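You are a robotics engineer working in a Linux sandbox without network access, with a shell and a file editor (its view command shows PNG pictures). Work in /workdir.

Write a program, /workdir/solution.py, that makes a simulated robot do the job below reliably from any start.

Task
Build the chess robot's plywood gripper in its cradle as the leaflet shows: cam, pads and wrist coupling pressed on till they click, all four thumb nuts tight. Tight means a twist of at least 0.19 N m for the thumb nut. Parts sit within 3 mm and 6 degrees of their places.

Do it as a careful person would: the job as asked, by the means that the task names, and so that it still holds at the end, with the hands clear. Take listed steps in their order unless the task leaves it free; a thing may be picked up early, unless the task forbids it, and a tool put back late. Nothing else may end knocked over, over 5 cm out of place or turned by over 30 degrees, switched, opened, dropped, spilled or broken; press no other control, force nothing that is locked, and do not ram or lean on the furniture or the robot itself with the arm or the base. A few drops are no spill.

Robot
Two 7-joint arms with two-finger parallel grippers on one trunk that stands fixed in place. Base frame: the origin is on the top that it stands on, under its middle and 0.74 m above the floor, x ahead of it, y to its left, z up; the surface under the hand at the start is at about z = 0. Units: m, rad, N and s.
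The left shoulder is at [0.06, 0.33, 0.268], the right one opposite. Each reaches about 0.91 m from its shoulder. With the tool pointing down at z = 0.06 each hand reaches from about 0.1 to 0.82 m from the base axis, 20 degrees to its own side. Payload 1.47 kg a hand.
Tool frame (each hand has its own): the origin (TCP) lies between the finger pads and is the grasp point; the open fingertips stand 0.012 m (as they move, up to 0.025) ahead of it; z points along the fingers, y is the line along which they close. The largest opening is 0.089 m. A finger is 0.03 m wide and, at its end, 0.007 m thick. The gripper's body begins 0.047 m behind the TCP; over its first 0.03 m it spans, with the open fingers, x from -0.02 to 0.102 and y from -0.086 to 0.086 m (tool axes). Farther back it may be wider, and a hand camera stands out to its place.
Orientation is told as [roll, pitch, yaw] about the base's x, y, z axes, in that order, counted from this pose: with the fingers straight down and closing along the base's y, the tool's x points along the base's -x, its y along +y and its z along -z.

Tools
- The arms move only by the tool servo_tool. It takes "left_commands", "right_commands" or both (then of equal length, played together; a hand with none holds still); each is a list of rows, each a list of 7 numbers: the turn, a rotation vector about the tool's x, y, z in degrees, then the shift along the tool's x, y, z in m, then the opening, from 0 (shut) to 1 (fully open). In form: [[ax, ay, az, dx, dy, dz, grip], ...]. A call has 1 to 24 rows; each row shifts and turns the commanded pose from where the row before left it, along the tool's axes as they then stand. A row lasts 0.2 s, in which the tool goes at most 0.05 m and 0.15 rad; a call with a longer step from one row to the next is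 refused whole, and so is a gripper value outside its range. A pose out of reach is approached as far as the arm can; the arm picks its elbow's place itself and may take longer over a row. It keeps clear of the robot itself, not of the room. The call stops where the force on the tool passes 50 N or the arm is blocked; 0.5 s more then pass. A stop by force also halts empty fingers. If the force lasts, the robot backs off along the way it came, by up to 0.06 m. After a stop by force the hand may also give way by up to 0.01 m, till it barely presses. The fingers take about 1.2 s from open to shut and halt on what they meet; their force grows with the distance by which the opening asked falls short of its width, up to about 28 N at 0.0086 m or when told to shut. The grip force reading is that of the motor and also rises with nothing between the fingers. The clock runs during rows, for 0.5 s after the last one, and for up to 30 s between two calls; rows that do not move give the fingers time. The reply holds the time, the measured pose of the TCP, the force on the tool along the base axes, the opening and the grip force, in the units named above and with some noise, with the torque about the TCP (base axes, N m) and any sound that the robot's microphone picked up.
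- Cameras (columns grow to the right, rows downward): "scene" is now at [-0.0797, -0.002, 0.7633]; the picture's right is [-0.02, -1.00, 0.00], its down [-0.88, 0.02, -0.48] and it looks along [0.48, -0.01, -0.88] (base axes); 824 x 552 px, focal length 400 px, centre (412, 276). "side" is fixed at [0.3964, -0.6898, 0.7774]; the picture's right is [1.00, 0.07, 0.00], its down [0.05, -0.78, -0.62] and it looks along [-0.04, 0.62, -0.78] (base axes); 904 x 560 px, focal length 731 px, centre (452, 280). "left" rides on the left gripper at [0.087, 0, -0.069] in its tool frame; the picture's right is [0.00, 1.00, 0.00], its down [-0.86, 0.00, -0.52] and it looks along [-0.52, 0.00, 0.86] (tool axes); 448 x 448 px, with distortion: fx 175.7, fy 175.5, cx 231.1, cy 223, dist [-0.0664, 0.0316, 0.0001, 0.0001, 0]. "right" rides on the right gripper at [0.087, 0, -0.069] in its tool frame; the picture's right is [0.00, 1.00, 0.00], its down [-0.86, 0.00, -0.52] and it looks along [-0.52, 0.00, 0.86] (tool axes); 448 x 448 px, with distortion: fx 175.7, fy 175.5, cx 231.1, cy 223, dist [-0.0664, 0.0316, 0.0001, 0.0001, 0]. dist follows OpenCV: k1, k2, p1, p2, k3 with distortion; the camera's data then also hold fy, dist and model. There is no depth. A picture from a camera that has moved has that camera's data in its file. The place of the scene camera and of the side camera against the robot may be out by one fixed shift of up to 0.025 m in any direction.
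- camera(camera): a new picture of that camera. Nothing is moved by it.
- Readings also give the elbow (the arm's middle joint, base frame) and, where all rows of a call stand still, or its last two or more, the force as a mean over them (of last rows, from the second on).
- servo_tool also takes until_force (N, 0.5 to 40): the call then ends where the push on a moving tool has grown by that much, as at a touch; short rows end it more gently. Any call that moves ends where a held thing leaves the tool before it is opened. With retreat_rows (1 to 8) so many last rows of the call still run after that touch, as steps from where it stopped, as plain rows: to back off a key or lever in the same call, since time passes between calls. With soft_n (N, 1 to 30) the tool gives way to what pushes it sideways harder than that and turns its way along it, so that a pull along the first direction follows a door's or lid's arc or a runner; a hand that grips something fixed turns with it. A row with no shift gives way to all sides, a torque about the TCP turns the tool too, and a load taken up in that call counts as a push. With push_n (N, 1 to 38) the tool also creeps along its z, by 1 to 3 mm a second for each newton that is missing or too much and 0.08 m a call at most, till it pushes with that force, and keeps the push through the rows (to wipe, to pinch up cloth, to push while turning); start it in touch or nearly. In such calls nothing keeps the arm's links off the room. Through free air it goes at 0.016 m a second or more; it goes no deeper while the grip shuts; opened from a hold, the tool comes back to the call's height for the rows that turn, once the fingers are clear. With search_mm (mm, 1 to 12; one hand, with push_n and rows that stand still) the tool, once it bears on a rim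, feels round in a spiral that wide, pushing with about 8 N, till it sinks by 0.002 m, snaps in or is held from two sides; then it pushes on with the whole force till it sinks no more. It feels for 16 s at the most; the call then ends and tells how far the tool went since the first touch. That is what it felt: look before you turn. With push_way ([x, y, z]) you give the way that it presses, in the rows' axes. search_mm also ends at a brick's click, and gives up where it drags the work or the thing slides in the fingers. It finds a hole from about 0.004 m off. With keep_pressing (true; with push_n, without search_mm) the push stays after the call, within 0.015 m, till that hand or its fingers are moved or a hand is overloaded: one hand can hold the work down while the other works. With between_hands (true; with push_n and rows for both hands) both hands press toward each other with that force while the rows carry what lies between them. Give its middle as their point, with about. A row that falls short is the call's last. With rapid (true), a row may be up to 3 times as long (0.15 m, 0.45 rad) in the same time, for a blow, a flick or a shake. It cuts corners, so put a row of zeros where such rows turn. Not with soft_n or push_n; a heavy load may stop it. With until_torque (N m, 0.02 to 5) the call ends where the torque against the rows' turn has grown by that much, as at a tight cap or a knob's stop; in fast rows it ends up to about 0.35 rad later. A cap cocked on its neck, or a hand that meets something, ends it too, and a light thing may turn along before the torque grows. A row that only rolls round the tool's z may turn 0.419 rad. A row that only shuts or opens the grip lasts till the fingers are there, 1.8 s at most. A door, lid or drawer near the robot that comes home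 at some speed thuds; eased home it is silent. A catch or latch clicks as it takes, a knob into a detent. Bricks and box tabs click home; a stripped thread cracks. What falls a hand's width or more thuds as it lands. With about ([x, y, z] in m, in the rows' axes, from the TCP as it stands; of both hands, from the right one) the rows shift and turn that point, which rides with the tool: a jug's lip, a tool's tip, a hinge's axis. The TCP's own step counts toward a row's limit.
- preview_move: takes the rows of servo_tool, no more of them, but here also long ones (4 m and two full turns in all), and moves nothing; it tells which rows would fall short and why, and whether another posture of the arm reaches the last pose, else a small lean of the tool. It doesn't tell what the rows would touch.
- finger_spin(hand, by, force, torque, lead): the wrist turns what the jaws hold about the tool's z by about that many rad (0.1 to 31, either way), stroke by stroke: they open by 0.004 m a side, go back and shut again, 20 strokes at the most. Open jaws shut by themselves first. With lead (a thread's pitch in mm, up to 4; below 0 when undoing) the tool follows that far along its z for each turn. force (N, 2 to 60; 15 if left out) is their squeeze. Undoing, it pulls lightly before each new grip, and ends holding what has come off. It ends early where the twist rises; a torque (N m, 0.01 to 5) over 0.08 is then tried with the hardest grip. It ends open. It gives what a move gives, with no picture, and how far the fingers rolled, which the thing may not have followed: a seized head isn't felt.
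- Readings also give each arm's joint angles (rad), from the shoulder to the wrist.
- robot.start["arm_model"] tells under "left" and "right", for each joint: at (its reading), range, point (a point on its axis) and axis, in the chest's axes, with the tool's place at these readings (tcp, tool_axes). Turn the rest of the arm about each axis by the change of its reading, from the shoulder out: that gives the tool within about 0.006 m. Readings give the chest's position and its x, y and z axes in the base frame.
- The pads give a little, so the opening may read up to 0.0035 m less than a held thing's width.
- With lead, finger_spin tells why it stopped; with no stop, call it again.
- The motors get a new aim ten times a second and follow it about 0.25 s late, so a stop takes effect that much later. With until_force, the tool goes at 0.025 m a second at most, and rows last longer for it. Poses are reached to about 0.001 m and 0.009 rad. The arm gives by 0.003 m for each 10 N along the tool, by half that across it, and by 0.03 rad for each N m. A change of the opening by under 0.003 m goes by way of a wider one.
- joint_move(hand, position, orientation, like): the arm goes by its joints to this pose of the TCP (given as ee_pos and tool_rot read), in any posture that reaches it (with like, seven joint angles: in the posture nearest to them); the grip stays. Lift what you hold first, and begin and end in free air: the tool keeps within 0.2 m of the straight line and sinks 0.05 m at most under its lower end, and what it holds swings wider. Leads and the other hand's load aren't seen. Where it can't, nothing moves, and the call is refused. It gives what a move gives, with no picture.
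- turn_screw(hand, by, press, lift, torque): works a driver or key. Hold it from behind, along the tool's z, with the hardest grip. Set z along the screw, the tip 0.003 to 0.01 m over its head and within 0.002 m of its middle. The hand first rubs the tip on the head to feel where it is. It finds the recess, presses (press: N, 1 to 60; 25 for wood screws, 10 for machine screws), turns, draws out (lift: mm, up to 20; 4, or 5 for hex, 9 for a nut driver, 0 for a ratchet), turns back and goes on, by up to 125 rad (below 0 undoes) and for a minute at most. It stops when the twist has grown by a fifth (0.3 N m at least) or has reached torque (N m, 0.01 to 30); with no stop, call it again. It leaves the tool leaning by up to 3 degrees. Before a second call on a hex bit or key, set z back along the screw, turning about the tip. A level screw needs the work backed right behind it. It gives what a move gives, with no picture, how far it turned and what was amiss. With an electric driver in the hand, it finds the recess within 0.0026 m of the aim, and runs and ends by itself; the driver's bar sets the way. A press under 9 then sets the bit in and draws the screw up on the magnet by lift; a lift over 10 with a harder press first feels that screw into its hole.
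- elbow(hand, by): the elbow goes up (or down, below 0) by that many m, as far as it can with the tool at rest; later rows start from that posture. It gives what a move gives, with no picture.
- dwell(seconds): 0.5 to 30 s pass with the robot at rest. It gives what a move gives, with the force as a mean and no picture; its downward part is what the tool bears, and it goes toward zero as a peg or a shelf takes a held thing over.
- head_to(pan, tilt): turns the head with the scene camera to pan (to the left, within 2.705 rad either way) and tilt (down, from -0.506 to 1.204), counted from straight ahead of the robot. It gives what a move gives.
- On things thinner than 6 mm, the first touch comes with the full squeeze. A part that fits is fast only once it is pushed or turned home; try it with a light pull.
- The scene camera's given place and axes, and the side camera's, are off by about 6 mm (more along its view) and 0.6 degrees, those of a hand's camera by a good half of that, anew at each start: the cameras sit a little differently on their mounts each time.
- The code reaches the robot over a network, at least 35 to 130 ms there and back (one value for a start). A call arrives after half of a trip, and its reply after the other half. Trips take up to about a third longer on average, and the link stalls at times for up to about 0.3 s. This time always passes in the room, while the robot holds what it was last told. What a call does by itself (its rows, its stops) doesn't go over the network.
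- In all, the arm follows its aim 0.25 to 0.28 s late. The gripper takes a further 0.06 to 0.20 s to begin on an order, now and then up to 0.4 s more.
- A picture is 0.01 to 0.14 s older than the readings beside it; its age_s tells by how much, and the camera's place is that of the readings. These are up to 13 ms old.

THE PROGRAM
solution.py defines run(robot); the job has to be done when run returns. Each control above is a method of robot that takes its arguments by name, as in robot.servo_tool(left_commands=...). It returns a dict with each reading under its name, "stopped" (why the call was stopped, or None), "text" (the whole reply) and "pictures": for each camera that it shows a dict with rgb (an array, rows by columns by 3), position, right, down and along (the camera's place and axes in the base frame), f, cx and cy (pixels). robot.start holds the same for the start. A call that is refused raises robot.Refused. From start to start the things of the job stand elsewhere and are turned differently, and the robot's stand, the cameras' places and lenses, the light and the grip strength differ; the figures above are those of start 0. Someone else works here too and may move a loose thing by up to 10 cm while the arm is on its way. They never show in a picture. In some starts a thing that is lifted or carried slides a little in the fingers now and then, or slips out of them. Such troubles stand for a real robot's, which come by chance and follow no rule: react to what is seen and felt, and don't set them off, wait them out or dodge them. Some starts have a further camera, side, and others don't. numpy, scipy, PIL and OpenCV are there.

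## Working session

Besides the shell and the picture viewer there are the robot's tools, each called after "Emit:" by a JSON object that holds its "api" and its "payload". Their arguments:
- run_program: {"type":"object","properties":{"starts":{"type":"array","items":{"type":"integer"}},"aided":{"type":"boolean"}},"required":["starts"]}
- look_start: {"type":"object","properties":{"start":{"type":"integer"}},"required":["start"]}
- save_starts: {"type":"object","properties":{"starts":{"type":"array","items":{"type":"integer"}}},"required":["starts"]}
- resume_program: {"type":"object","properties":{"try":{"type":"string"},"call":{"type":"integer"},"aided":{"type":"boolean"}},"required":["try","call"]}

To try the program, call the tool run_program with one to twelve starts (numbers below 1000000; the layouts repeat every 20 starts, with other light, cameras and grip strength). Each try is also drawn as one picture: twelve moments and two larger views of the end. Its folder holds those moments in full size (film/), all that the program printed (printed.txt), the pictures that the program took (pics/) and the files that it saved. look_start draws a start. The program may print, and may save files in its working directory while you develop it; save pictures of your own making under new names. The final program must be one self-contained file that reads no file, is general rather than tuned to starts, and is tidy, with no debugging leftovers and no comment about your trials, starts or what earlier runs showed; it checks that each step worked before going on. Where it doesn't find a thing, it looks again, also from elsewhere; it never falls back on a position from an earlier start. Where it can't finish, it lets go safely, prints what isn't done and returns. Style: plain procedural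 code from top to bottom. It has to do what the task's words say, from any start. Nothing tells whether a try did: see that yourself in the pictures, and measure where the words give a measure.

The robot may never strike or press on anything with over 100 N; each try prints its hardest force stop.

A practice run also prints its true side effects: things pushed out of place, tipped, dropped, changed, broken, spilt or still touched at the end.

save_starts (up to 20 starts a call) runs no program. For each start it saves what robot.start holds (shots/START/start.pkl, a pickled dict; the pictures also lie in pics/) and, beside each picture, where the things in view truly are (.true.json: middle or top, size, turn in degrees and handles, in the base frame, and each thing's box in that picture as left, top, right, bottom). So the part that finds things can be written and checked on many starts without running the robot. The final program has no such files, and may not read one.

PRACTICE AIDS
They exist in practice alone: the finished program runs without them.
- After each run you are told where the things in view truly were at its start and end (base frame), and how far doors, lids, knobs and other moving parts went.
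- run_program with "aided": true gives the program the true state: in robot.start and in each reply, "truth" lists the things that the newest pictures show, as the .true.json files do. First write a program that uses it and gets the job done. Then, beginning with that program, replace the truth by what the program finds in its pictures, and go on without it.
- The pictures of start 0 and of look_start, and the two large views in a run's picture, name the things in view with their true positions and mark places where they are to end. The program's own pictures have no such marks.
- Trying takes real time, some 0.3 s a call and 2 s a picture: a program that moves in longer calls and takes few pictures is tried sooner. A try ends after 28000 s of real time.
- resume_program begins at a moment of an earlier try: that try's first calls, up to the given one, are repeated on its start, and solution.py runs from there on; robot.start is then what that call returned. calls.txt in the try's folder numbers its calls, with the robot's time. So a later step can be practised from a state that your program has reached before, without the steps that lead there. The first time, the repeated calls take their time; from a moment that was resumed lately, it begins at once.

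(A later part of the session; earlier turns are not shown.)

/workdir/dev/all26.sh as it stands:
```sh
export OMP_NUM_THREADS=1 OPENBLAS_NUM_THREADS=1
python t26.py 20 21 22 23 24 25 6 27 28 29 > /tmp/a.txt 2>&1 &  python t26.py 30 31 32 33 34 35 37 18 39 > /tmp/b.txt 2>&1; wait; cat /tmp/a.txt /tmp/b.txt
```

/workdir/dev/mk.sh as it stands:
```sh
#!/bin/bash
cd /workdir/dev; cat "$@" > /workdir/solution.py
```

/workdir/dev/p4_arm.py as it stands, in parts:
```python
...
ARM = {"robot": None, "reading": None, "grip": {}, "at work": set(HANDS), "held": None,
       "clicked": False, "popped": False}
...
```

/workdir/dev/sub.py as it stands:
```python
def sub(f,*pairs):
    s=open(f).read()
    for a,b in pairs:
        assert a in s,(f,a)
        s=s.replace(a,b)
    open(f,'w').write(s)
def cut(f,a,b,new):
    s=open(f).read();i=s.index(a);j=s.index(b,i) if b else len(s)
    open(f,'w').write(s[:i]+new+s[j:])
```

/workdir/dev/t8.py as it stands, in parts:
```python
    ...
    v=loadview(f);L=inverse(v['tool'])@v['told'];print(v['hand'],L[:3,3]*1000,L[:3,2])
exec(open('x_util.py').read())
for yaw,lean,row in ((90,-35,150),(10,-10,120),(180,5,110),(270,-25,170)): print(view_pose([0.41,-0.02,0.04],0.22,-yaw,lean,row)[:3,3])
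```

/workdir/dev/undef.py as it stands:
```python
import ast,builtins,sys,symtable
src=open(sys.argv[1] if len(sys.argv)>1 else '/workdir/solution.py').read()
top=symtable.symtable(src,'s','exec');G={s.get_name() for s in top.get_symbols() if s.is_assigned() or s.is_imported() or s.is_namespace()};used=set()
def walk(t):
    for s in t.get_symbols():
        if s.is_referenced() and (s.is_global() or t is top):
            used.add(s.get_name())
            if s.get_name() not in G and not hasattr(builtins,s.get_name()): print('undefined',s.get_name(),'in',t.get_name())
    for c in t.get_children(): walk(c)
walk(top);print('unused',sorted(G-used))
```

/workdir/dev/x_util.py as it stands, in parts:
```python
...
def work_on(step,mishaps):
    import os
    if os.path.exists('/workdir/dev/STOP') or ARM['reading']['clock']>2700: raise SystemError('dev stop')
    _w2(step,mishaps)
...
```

```bash
cd /workdir/dev; cat p9_build.py
```

```text
# ---------------------------------------------------------------- the assembly

STEPS = [  # the leaflet's order: kind, what it sits on, seat (mm), height over the seat at which it meets its pin (mm)
    ("plate", None, (0, 0, 0), 0),
    ("servo", "plate", (30, 0, 9), 6),
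    ("cam", "servo", (*SHAFT, 35.5), 8),
    *(("bush", "plate", (*at, 9), 47) for at in PIVOTS),
    ("left finger", "plate", (*PIVOTS[0], 35), 21),
    ("right finger", "plate", (*PIVOTS[1], 35), 21),
    *(("collar", "plate", (*at, 47.5), 8.5) for at in PIVOTS),
    ("pad", "left finger", (*np.add(PIVOTS[0], FINGER_TIP), 47), 11),
    ("pad", "right finger", (*np.add(PIVOTS[1], FINGER_TIP), 47), 11),
    *(("spacer", "plate", (*at, 9), 69.5) for at in STUDS),
    ("cover", "plate", (0, 0, 58), 20),
    *(("nut", "plate", (*at, 70), 8.5) for at in STUDS),
    ("coupling", "cover", (0, 0, 65), 16),
]
SEATED = np.array([0.6 * MM, 0.6 * MM, 0.1 * MM, 1e-5, 1e-5, 0.01])  # how freely a fit may shift and turn a built part
SWINGS = sorted(range(-10, 11, 2), key=abs)  # degrees by which a finger may have swung on its bush
NECK = 12.5 * MM  # the height over its seat at which a finger meets its bush
DABS = np.vstack([np.zeros((2, 2)), polygon(0.7, 6), polygon(1.3, 12), polygon(1.9, 16)]) * MM
THREAD = 6 * MM  # a nut's way from the thread's start to the cover
PITCH = 1 * MM
STROKE, PULL = 5.5, 0.3  # the wrist's whole turn, and a short one
TIGHT = 0.21  # the twist asked for, with an allowance for the reading's noise
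DOUBTS = []  # what could not be made sure of


def get_bearings():
    """Finds the cradle, calibrates both hand cameras on it and finds all parts."""
    place_room(find_mat())
    place_leaflet(ROOM["base"] @ frame([0.11, 0, -MAT_TOP]))
    views = []
    for hand in HANDS:
        close, wide = calibration_views(hand), survey_views(hand)
        place_room(calibrate(close + wide[:6:5], ROOM["base"]))
        learn_colours(hand, wide)
        views += close + wide
    sort_colours(views)
    place_leaflet(find_leaflet(views))
    find_parts(views)


def built_parts():
    return sorted((thing for thing in THINGS if "step" in thing), key=lambda thing: thing["step"])


def built(kind):
    return next(thing for thing in built_parts() if thing["kind"] == kind)


def steps_left():
    return sorted(set(range(len(STEPS))) - {thing["step"] for thing in built_parts() if not thing.get("slack")})


def refit_built(thing, views):
    """Finds a built part within its play; a finger may have swung, and its pad with it."""
    offsets = [frame()]
    if "finger" in thing["kind"]:
        offsets = [frame(axes=spin(angle)) for angle in np.radians(SWINGS)]
    if thing["kind"] == "pad":
        offsets = [frame([0, FINGER_TIP[0] * angle * MM, 0]) for angle in np.radians(SWINGS)]
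    if len(offsets) > 1:
        thing["pose"] = thing["seat"]
    return refit(thing, views, SEATED, offsets)


def seat_as_seen(step, seat, view):
    """The seat as the part that carries it stands now."""
    carrier = built(STEPS[step][1])
    refit_built(carrier, [view])
    return carrier["pose"] @ inverse(carrier["seat"]) @ seat


def look_at_hold():
    """Finds the held part between the fingers, in which it may have slid."""
    check_hold()
    held, view = ARM["held"], take_view(ARM["held"]["hand"])
    thing = held["thing"]
    thing["pose"] = camera_pose(view) @ inverse(held["camera"]) @ held["in tool"]
    play = {"cam": 0.07, "left finger": 0.02, "right finger": 0.02}.get(thing["kind"], 0.005)
    skews = [frame(axes=spin(angle)) for angle in (0, play, -play)]
    firm = refit(thing, [view], [0.6 * MM, 0.6 * MM, 0.1 * MM, 1e-3, 1e-3, play], skews)
    pose, to_tool = thing["pose"], inverse(view["tool"]) @ thing["pose"]
    slides = [inverse(to_tool) @ frame([x * MM, 0, z * MM], turn([0, pitch, 0])) @ to_tool
              for x, z, pitch in ((0, 0, 0), (4, 0, 0), (-4, 0, 0), (0, 4, 0), (0, 0, 0.15), (0, 0, -0.15))]
    if refit(thing, [view], [2 * MM, 2 * MM, 2 * MM, 0.05, 0.05, 0.05], slides) < firm + 0.15:
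        thing["pose"] = pose
    held.update({"in tool": inverse(view["tool"]) @ thing["pose"], "camera": inverse(view["tool"]) @ camera_pose(view)})
    return view


def height_over(seat):
    return held_pose()[2, 3] - seat[2, 3]


def sink(seat, height, step, force=3):
    """Lowers the held part in such steps to a height over its seat; False where it met something."""
    unhindered = move_up(ARM["held"]["hand"], height - height_over(seat), step=step, until_force=force)
    check_hold()
    return unhindered


def dab_on(seat):
    """Feels for the bush with light dabs ever farther out, as a finger tips in the jaws when pressed on the rim."""
    hand, level = ARM["held"]["hand"], NECK + MM
    tool = seat @ inverse(ARM["held"]["in tool"])
    for offset in DABS:
        for height in (level + 1.2 * MM, level - 1.2 * MM):
            move_exactly(hand, shifted(tool, [*offset, height]))
        LOG("dab", round(level / MM, 1), pp(inverse(seat) @ held_pose())[:3], reading(hand, "contact_force"))
        if height_over(seat) < level - 0.7 * MM:
            if sink(seat, NECK - 3.5 * MM, 0.4 * MM, 2):
                return True
            level = height_over(seat)
    return False


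def twist_off(finger):
    """Draws a pad that has not clicked off its pin, turning it to and fro so that the finger stays down."""
    hand = ARM["held"]["hand"]
    grip, axis = ARM["grip"][hand], ARM["held"]["in tool"][:3, 3].tolist()
    for _ in range(4):
        let_in = tool_pose(hand)
        set_opening(hand, ARM["held"]["width"] + 6 * MM)
        move_exactly(hand, let_in)
        set_opening(hand, 0)
        for _ in range(2):
            send(hand, [[0, 0, 7 * way, 0, 0, -0.4 * MM, grip] for way in [1, 1, -1, -1, -1, -1, 1, 1] * 2], about=axis)
        view = look_at_hold()
        lying = refit_built(finger, [view])
        LOG("twisted off", lying, truths("pad"), truths("finger"))
        if lying > 0.45:
            return
        move(hand, raised(let_in, -2 * MM), until_force=4)


def set_on(step, seat):
    """Sets the held part on its pin and pushes it home, or a nut down to its thread."""
    held = ARM["held"]
    hand, kind, rim = held["hand"], held["thing"]["kind"], STEPS[step][3] * MM
    go_to(hand, raised(seat, rim + 7 * MM) @ inverse(held["in tool"]), [seat @ inverse(held["in tool"])])
    built("plate")["moved"] = True
    for width in (3, 3, 5):
        view = look_at_hold()
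        goal, to_tool = seat_as_seen(step, seat, view), inverse(held["in tool"])
        if tilt_of(goal @ to_tool @ frame(axes=FINGERS_DOWN)) > 0.1:
            raise Trouble(f"the {kind} has turned in the fingers")
        move_exactly(hand, raised(goal, rim + 2.5 * MM) @ to_tool)
        LOG("centred", pp(inverse(goal) @ held_pose()))
        ARM["clicked"] = False
        if "finger" in kind:
            if sink(goal, NECK + 3 * MM, 2 * MM) and dab_on(goal):
                sink(goal, -2 * MM, 1.5 * MM)
        elif sink(goal, rim - 2.5 * MM, 0.7 * MM):
            sink(goal, -3 * MM, 3.5 * MM, 4)
        LOG("touched", pp(inverse(goal) @ held_pose()))
        if height_over(goal) > 2.5 * MM and not ARM["clicked"] and "finger" not in kind:
            push(hand, 9, search_mm=width)
            LOG("searched", pp(inverse(goal) @ held_pose()))
        if kind in CLICKING and (ARM["clicked"] or height_over(goal) < rim - 3 * MM):
            for force in (10, 15, 20):
                push(hand, force)
                LOG("pressed", pp(inverse(goal) @ held_pose()))
                if ARM["clicked"]:
                    return
        elif 1.2 * MM < height_over(goal) < min(rim, NECK) - 3.5 * MM:
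            push(hand, 6)
            LOG("homed", pp(inverse(goal) @ held_pose()))
        if height_over(goal) < 2.5 * MM:
            if kind not in CLICKING:
                return
            if gap_xy(seat_as_seen(step, seat, look_at_hold()), held_pose()) < 3.5 * MM:
                if kind == "pad":
                    twist_off(built(STEPS[step][1]))
                held["in tool"] = turned_over(kind, held["in tool"])
                raise Trouble(f"the {kind} does not click this way up")
        lift(rim + 7 * MM - height_over(goal))
    raise Trouble(f"the {kind} does not go on")


def look_back(hand, thing):
    """Lifts the hand off a part that has been fitted; unless the part shows on its seat, the work is to be checked."""
    thing["pose"] = thing["seat"]
    draw_back(hand)
    built("plate")["moved"] = refit_built(thing, [take_view(hand)]) < 0.35
    LOG("truth", truths(thing["kind"]), truths("finger") + truths("pad") if thing["step"] > 5 else "")


def roll(hand, angle, pitch=0.0, **options):
    """Turns the tool about its own axis, following a thread of this pitch; tells how far it turned."""
    count, start = int(abs(angle) / 0.4) + 1, reading(hand, "joint angles")[6]
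    row = [0, 0, np.degrees(angle / count), 0, 0, pitch * angle / count / (2 * np.pi), ARM["grip"][hand]]
    send(hand, [row] * count, **options)
    return abs(reading(hand, "joint angles")[6] - start)


def is_tight(twists):
    return len(twists) >= 8 and np.sum(np.greater(twists, TIGHT)) >= 4


def wrench(hand, twists):
    """One stroke with the hardest grip: fast till the nut resists, then in short pulls, noting the twist of each."""
    set_opening(hand, 0)
    LOG("gripped", reading(hand, "opening"), reading(hand, "grip_force"), reading(hand, "contact_force"), nut_yaw(hand))
    left = STROKE - roll(hand, STROKE, PITCH, until_torque=0.12)
    LOG("ran", round(STROKE - left, 2), reading(hand, "moment")[2], nut_yaw(hand))
    while left > PULL and not is_tight(twists):
        roll(hand, PULL)
        left, twist = left - PULL, reading(hand, "moment")[2]
        LOG("pull", twist, nut_yaw(hand), reading(hand, "opening"), reading(hand, "contact_force"))
        if twists or twist > 0.12:
            twists.append(twist)


def tighten(nut):
    """Runs a nut down its thread with a light grip, then turns it on till the wrist has felt it tight several times."""
    width, twists = FITTING["nut"][2] * MM, []
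    over_stud = nut["pose"][:3, 3] * [1, 1, 0] + UP * (nut["seat"][2, 3] - 0.5 * MM + tip_reach(width))
    hand, tool = nut["slack"], frame(over_stud, tool_pose(nut["slack"])[:3, :3])
    if gap(tool_pose(hand), tool) > 0.07:
        hand, tool = first_way([frame(over_stud, tool_axes(yaw)) for yaw in (0, 1.5, -1.5)])
        go_to(hand, over(tool), [tool])
    set_opening(hand, width + 9 * MM)
    reach_down(hand, tool)
    way = -np.sign(forward(hand, reading(hand, "joint angles"))[2][6, 2])
    for _ in range(14):
        roll(hand, -STROKE / 2 - way * reading(hand, "joint angles")[6])
        move_exactly(hand, frame(over_stud, tool_axes(heading(tool_pose(hand)[:3, 1]) - np.pi / 2)))
        lower = raised(nut["pose"], -STROKE / (2 * np.pi) * PITCH)
        if lower[2, 3] > nut["seat"][2, 3] - THREAD:
            set_opening(hand, width - 3.5 * MM)
            roll(hand, STROKE, PITCH)
            nut["pose"] = lower
        else:
            wrench(hand, twists)
        set_opening(hand, width + 9 * MM)
        if is_tight(twists) or len(twists) > 40:
            if not is_tight(twists):
                DOUBTS.append(f"the fingers slip on a nut at about {max(twists):.2f} N m")
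            nut.update(slack=None, seat=raised(nut["seat"], -THREAD))
            return look_back(hand, nut)
    raise Trouble("a nut does not get tight")


def fit_part(thing, step):
    """Carries an upright part to its seat and fits it; False where the hand cannot do that from where it lies."""
    kind = thing["kind"]
    seat = ROOM["base"] @ frame(np.multiply(STEPS[step][2], MM))
    plan = plan_fitting(thing, seat)
    if plan is None:
        return False
    hand, grip, spare, turned = plan
    LOG("fit", kind, hand, "part", pp(thing["pose"]), "tool", pp(thing["pose"] @ grip), "seat tool", pp(turned @ grip), spare)
    pick(hand, thing, grip, FITTING[kind][2] * MM, spare)
    lift()
    set_on(step, turned)
    let_go({"nut": 9, "left finger": 4, "right finger": 4}.get(kind, 7) * MM)
    ROOM["felt"].clear()
    thing.update(step=step, seat=seat if kind in ROUND else turned, sure=1.0, moved=False, slack=kind == "nut" and hand)
    look_back(hand, thing)
    if kind in ("pad", "coupling") and not any(STEPS[later][0] == kind for later in steps_left()):
        built("plate")["jostled"] = True
    return True


def check_work():
    """Looks the assembly over.  A part that is not seen on its seat is sought, and if found is to be fitted again."""
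    plate = built("plate")
    views = views_round(middle_of(plate), 0.21)
    for thing in built_parts():
        score, blockers = refit_built(thing, views), blockers_near(middle_of(thing), thing)
        in_view = sum(len(visible_edges(SHAPES[thing["kind"]], thing["pose"], view, blockers)) for view in views)
        LOG("checked", thing["kind"], round(score, 2), in_view)
        if score < 0.3 and in_view > 100 and thing is not plate:
            thing.update(pose=thing["seat"], sure=0.44)
    find_parts(views, middle_of(plate))
    if any(thing["sure"] < 1 for thing in built_parts()):
        search_table(0.0)
    for thing in built_parts():
        thing.update(sure=1.0, moved=False)


def draw_straight(pad, place):
    """Takes hold of a pad where it stands and draws it to its place."""
    _, tip, width, _ = FITTING["pad"]
    grips = [frame([0, 0, tip * MM + tip_reach(width * MM)], tool_axes(yaw)) for yaw in (0, 0.7, -0.7, 1.5)]
    hand, tool = first_way(sorted((pad["pose"] @ grip for grip in grips),
                                  key=lambda tool: -min(clearance(tool, (width + 10) * MM, pad), 2 * MM)))
    go_to(hand, raised(tool, 0.02), [tool], (width + 10) * MM)
    reach_down(hand, tool)
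    set_opening(hand, (width - 3.5) * MM)
    move_exactly(hand, shifted(tool, (place - pad["pose"])[:3, 3] * [1, 1, 0]))
    set_opening(hand, (width + 8) * MM)
    pad["pose"] = place
    draw_back(hand)


def straighten_fingers():
    """Looks whether the fingers have swung aside on their bushes, and draws them back by their pads."""
    plate = built("plate")
    pads = [thing for thing in built_parts() if thing["kind"] == "pad"]
    for _ in range(3):
        views = views_from(hands_in_turn()[0], [viewpoint(apply(plate["pose"], [-0.09, 0, 0.05]), 0.17, 0, 0, 170)])
        for thing in (plate, *pads):
            refit_built(thing, views)
        on_plate = [plate["pose"] @ inverse(plate["seat"]) @ pad["seat"] for pad in pads]
        places = [(pad, shifted(place, (pad["seat"] - place)[:3, 3] / 3)) for pad, place in zip(pads, on_plate)]
        crooked = [(pad, place) for pad, place in places if abs((inverse(place) @ pad["pose"])[1, 3]) > 1.6 * MM]
        LOG("pads", [pp(inverse(place) @ pad["pose"])[:2] for pad, place in places], truths("pad"))
        if not crooked:
            return
        for pad, place in crooked:
            draw_straight(pad, place)
    if not steps_left():
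        DOUBTS.append("its fingers may not be straight")


def press_again():
    """Presses with shut fingers on each clicking part that lies open, since one of them has popped."""
    hand, ARM["popped"] = hands_in_turn()[0], False
    for thing in built_parts():
        tool = frame(apply(thing["pose"], 2 * SHAPES[thing["kind"]]["middle"]) + UP * tip_reach(0), tool_axes(0))
        if thing["kind"] in CLICKING and is_clear(hand_at(0), raised(tool, 0.01), 2 * MM, thing):
            go_to(hand, raised(tool, 0.01), [tool], 0)
            move(hand, raised(tool, -3 * MM), MM, until_force=3)
            push(hand, 15)
            draw_back(hand)


def in_the_way():
    """Loose parts so near the cradle that the growing assembly would shut them in."""
    return [thing for thing in THINGS if "step" not in thing and thing["kind"] != "cover" and not thing.get("stays")
            and gap_between(WORK_ZONE, ROOM["base"], SHAPES[thing["kind"]], thing["pose"]) < 0]


def take_up(thing, step=None):
    """Looks closer at a doubtful part, or fits it, or else stands it up on a bare patch; False where nothing serves."""
    if not thing["close"] and (thing["sure"] < 0.5 or not is_upright(thing)):
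        thing["moved"] = True
        return True
    return step is not None and is_upright(thing) and fit_part(thing, step) or resettle(thing)


def work_on(step, mishaps):
    """Does the next thing that a step of the leaflet needs."""
    free_hands()
    kind, plate = STEPS[step][0], built("plate")
    moved = [thing for thing in THINGS if thing.get("moved") and "step" not in thing]
    loose = [thing for thing in THINGS if thing["kind"] == kind and "step" not in thing]
    slack = [thing for thing in THINGS if thing.get("slack")]
    if moved:
        look_round(moved[0])
    elif plate.get("moved"):
        check_work()
    elif plate.get("jostled"):
        plate["jostled"] = mishaps < 3
        straighten_fingers()
        plate.update(jostled=False, moved=not steps_left())
    elif ARM["popped"]:
        press_again()
        plate["jostled"] = True
    elif slack:
        tighten(slack[0])
    elif not loose:
        search_assembly()
        if missing(kind) > 0:
            search_table(0.02 * (-1) ** mishaps)
        if missing(kind) > 0:
            raise Trouble(f"no {kind} is to be found")
    elif in_the_way():
        thing = min(in_the_way(), key=lambda thing: SHAPES[thing["kind"]]["radius"])
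        thing["stays"] = not take_up(thing, step if thing["kind"] == kind else None)
    else:
        thing = max(loose, key=lambda thing: thing["sure"] + is_upright(thing))
        if not take_up(thing, step) and not nudge(thing):
            ROOM["felt"].clear()
            others = [other for other in THINGS if other is not thing and "step" not in other]
            for other in sorted(others, key=lambda other: gap(other["pose"], thing["pose"]))[:1]:
                if gap(other["pose"], thing["pose"]) < 0.12:
                    take_up(other)
            raise Trouble(f"no grip on the {kind} has room")


def assemble():
    """Works through the leaflet, trying anew after each mishap."""
    rounds, mishaps = np.zeros((2, len(STEPS)), int)
    while steps_left() or built("plate").get("jostled") or built("plate").get("moved") or ARM["popped"]:
        step = min(steps_left(), default=0)
        rounds[step] += 1
        if rounds[step] > 40 or mishaps[step] > 8:
            raise Trouble(f"the {STEPS[step][0]} could not be fitted" if step else "the pads are not straight")
        try:
            work_on(step, mishaps[step])
        except (Trouble, ARM["robot"].Refused) as trouble:
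            mishaps[step] += 1
            print(f"Trying again, as {trouble}.")


def withdraw():
    """Lets go of anything still held and lifts the hands clear."""
    try:
        free_hands()
        for hand in ARM["at work"]:
            rise(hand)
    except (Trouble, ARM["robot"].Refused) as trouble:
        print(f"The hands are not clear, as {trouble}.")


def run(robot):
    ARM["robot"] = robot
    note(robot.start)
    for hand in HANDS:
        ARM["grip"][hand] = min(1.0, float(reading(hand, "opening")) / (WIDEST - MM))
    try:
        for last_try in (False, False, True):
            try:
                get_bearings()
                break
            except (Trouble, robot.Refused):
                if last_try:
                    raise
        assemble()
        print("The gripper is built" + "".join(f", but {doubt}" for doubt in DOUBTS) + ".")
    except (Trouble, robot.Refused) as trouble:
        print(f"Stopped, as {trouble}.  Not done: {', '.join(STEPS[step][0] for step in steps_left())}.")
    withdraw()
```

```bash
sleep 120; cat /tmp/all26.txt; cat /tmp/a.txt /tmp/b.txt
```

```text
bash: line 168: setsid: command not found
50 0.7 0.7 0.7 right [421.4 -23.8   0.1] [ 1. -0.  2.] 2 s | 0.6 0.34 0.6 left [421.7 -23.3   0. ] [-5. -3. -4.] 1 s | 
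51 0.74 0.74 0.74 right [421.3 -24.5   0. ] [ 0.  0. -1.] 1 s | 0.74 0.74 0.74 left [421.7 -24.9   0. ] [-2.  1. -1.] 1 s | 
52 0.69 0.69 0.69 right [420.7 -24.1   0. ] [ 0.  1. -1.] 1 s | 0.58 0.58 0.58 0.58 0.58 left [420.5 -24.4   0.1] [ 4.  3. -6.] 2 s | 
53 0.61 0.61 0.61 right [421.3 -24.1   0.1] [ 4. -3. -1.] 2 s | 0.28 0.27 0.68 left [421.6 -24.3   0.1] [  0.  -0. -15.] 2 s | 
54 0.69 0.69 0.68 right [370.7  25.4  -0. ] [ 2.  2. -4.] 2 s | 0.62 0.62 0.62 left [370.5  25.   -0. ] [ 1. -2.  1.] 2 s | 
55 0.69 0.69 0.69 right [421.2  76.1   0.1] [ 1.  1. -8.] 1 s | 0.69 0.69 0.23 left [420.9  76.6   0. ] [4. 4. 2.] 1 s | 
57 0.68 0.68 0.68 right [420.6 -24.5   0.1] [-1.  3. -7.] 1 s | 0.68 0.68 0.68 left [421.  -25.1  -0.1] [-5.  5. -7.] 2 s | 
58 0.74 0.74 0.74 right [420.8  75.5  -0. ] [ 2. -0. -5.] 2 s | 0.69 0.69 0.69 left [421.  75.   0.] [-1. -1. -0.] 2 s | 
59 0.63 0.63 0.63 right [421.1 -24.3   0.1] [-2.  1. -3.] 2 s | 0.57 0.57 0.57 0.13 0.57 0.57 left [421.7 -24.3  -0.3] [4. 1. 7.] 3 s | 
63 0.71 0.71 0.71 right [421.6 -23.5  -0. ] [-4.  4. -1.] 2 s | 0.63 0.63 0.63 left [421.6 -22.8  -0. ] [-3.  0. -3.] 1 s | 
64 0.69 0.69 0.69 right [421.5 -24.3   0.1] [-1.  2.  3.] 1 s | 0.73 0.73 0.73 left [421.8 -24.4  -0. ] [-0.  1. -3.] 1 s | 
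40 0.67 0.67 0.67 right [421.2 -23.7   0.1] [ 1. -3. -2.] 1 s | 0.63 0.63 0.63 left [422.  -23.7  -0.1] [1. 2. 3.] 1 s | 
41 0.14 0.74 0.16 right [420.8 -23.6   0.2] [ 3.  5. -1.] 1 s | 0.72 0.72 0.72 left [420.5 -23.   -0. ] [-1.  0.  0.] 1 s | 
42 0.64 0.64 0.65 right [421.1 -24.6   0.1] [2. 1. 1.] 1 s | 0.73 0.73 0.73 left [421.7 -25.   -0.1] [-0.  3. -5.] 2 s | 
43 0.74 0.74 0.74 right [421.5 -24.4   0. ] [-3. -1.  1.] 2 s | 0.66 0.66 0.66 left [422.  -23.9  -0. ] [ 1.  1. -5.] 1 s | 
44 0.65 0.65 0.65 right [421.6 -24.3  -0. ] [-0.  0. -4.] 2 s | 0.67 0.31 0.67 left [422.2 -24.2   0. ] [-0. -2. -4.] 2 s | 
45 0.69 0.69 0.69 right [421.4 -24.   -0. ] [-3.  3. -4.] 2 s | 0.67 0.67 0.67 left [422.  -23.9   0. ] [-0. -0. -6.] 2 s | 
46 0.7 0.7 0.7 right [420.1 -73.4   0.1] [ 0.  2. -3.] 2 s | 0.62 0.62 0.62 left [419.3 -73.4   0. ] [1. 4. 2.] 2 s | 
47 0.71 0.71 0.71 right [421.5 -23.6   0. ] [0. 4. 1.] 2 s | 0.64 0.64 0.64 left [421.8 -23.   -0. ] [-3.  2. -6.] 2 s | 
48 0.64 0.64 0.64 right [420.5 -24.1   0.1] [ 0. -0. -5.] 2 s | 0.61 0.61 0.61 left [420. -24.  -0.] [ 2.  1. -2.] 2 s | 
49 0.66 0.66 0.66 right [421.6 -24.2   0.1] [ 1.  1. -2.] 1 s | 0.7 0.7 0.7 left [422.4 -23.9   0. ] [-2.  1.  5.] 1 s | 
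```

```bash
cd /workdir/dev; cat > guard.sh <<'E'
#!/bin/bash
# guard.sh minutes : lets dev runs stop at their next round after that long
rm -f /workdir/dev/STOP; echo $(( $(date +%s) + $1 * 60 )) > /workdir/dev/DEADLINE
E
python3 - <<'E'
from sub import sub
sub('x_util.py',("if os.path.exists('/workdir/dev/STOP') or ARM['reading']['clock']>2700:","if os.path.exists('/workdir/dev/STOP') or os.stat('log.txt').st_mtime>float(open('/workdir/dev/DEADLINE').read()):"))
E
time bash all26.sh
```

```text
20 31s seeds 21 {} ['spact90:0.51'] | | dropped | 
21 33s seeds 20 {} [] | | dropped | 
22 33s seeds 20 {} [] | nut[ 561 -365]t180s0.72 nut[ 416 -415]t36s0.67 | dropped | off spacer [0.343, -0.427, 0.024] e 1.3 tilt 37/56 dy 0 sure 0.61
23 29s seeds 21 {} [] | | dropped | off spacer [0.197, -0.406, 0.006] e 3.4 tilt 89/90 dy 0 sure 0.57
24 30s seeds 20 {} [] | coup[ 533 -312]t35s0.61 | dropped | 
25 37s seeds 21 {} ['spact90:0.50'] | nut[ 194 -268]t180s0.64 | dropped | 
6 34s seeds 21 {} [] | | dropped | 
27 37s seeds 20 {} [] | | dropped | 
28 36s seeds 21 {} [] | | dropped | 
29 45s seeds 20 {} ['servt0:0.46'] | coup[ 211 -181]t35s0.64 | dropped | off spacer [0.27, -0.403, 0.02] e 3.1 tilt 90/90 dy 0 sure 0.68
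30 31s seeds 20 {} [] | nut[ 211 -123]t37s0.70 | dropped | 
31 37s seeds 21 {} [] | | dropped | 
32 32s seeds 20 {} [] | | dropped | 
33 25s seeds 20 {} [] | | dropped | 
34 34s seeds 20 {} [] | | dropped | 
35 32s seeds 20 {} [] | | dropped | 
37 34s seeds 20 {} [] | coup[ 208 -128]t31s0.66 | dropped | 
18 41s seeds 20 {} ['coupt35:0.55'] | nut[ 185 -162]t180s0.64 coup[ 531 -249]t35s0.55 | dropped | 
39 35s seeds 20 {} [] | coup[ 542 -320]t89s0.73 | dropped | 
real	5m51.902s
user	10m28.341s
sys	0m4.012s
```

```bash
cd /workdir/dev; ./mk.sh p[0-9]*.py x_util.py; python3 undef.py; ./guard.sh 105; free -m
```

```text
unused ['begin', 'st']
               total        used        free      shared  buff/cache   available
Mem:            3987         387        3259          13         585        3599
Swap:              0           0           0
```

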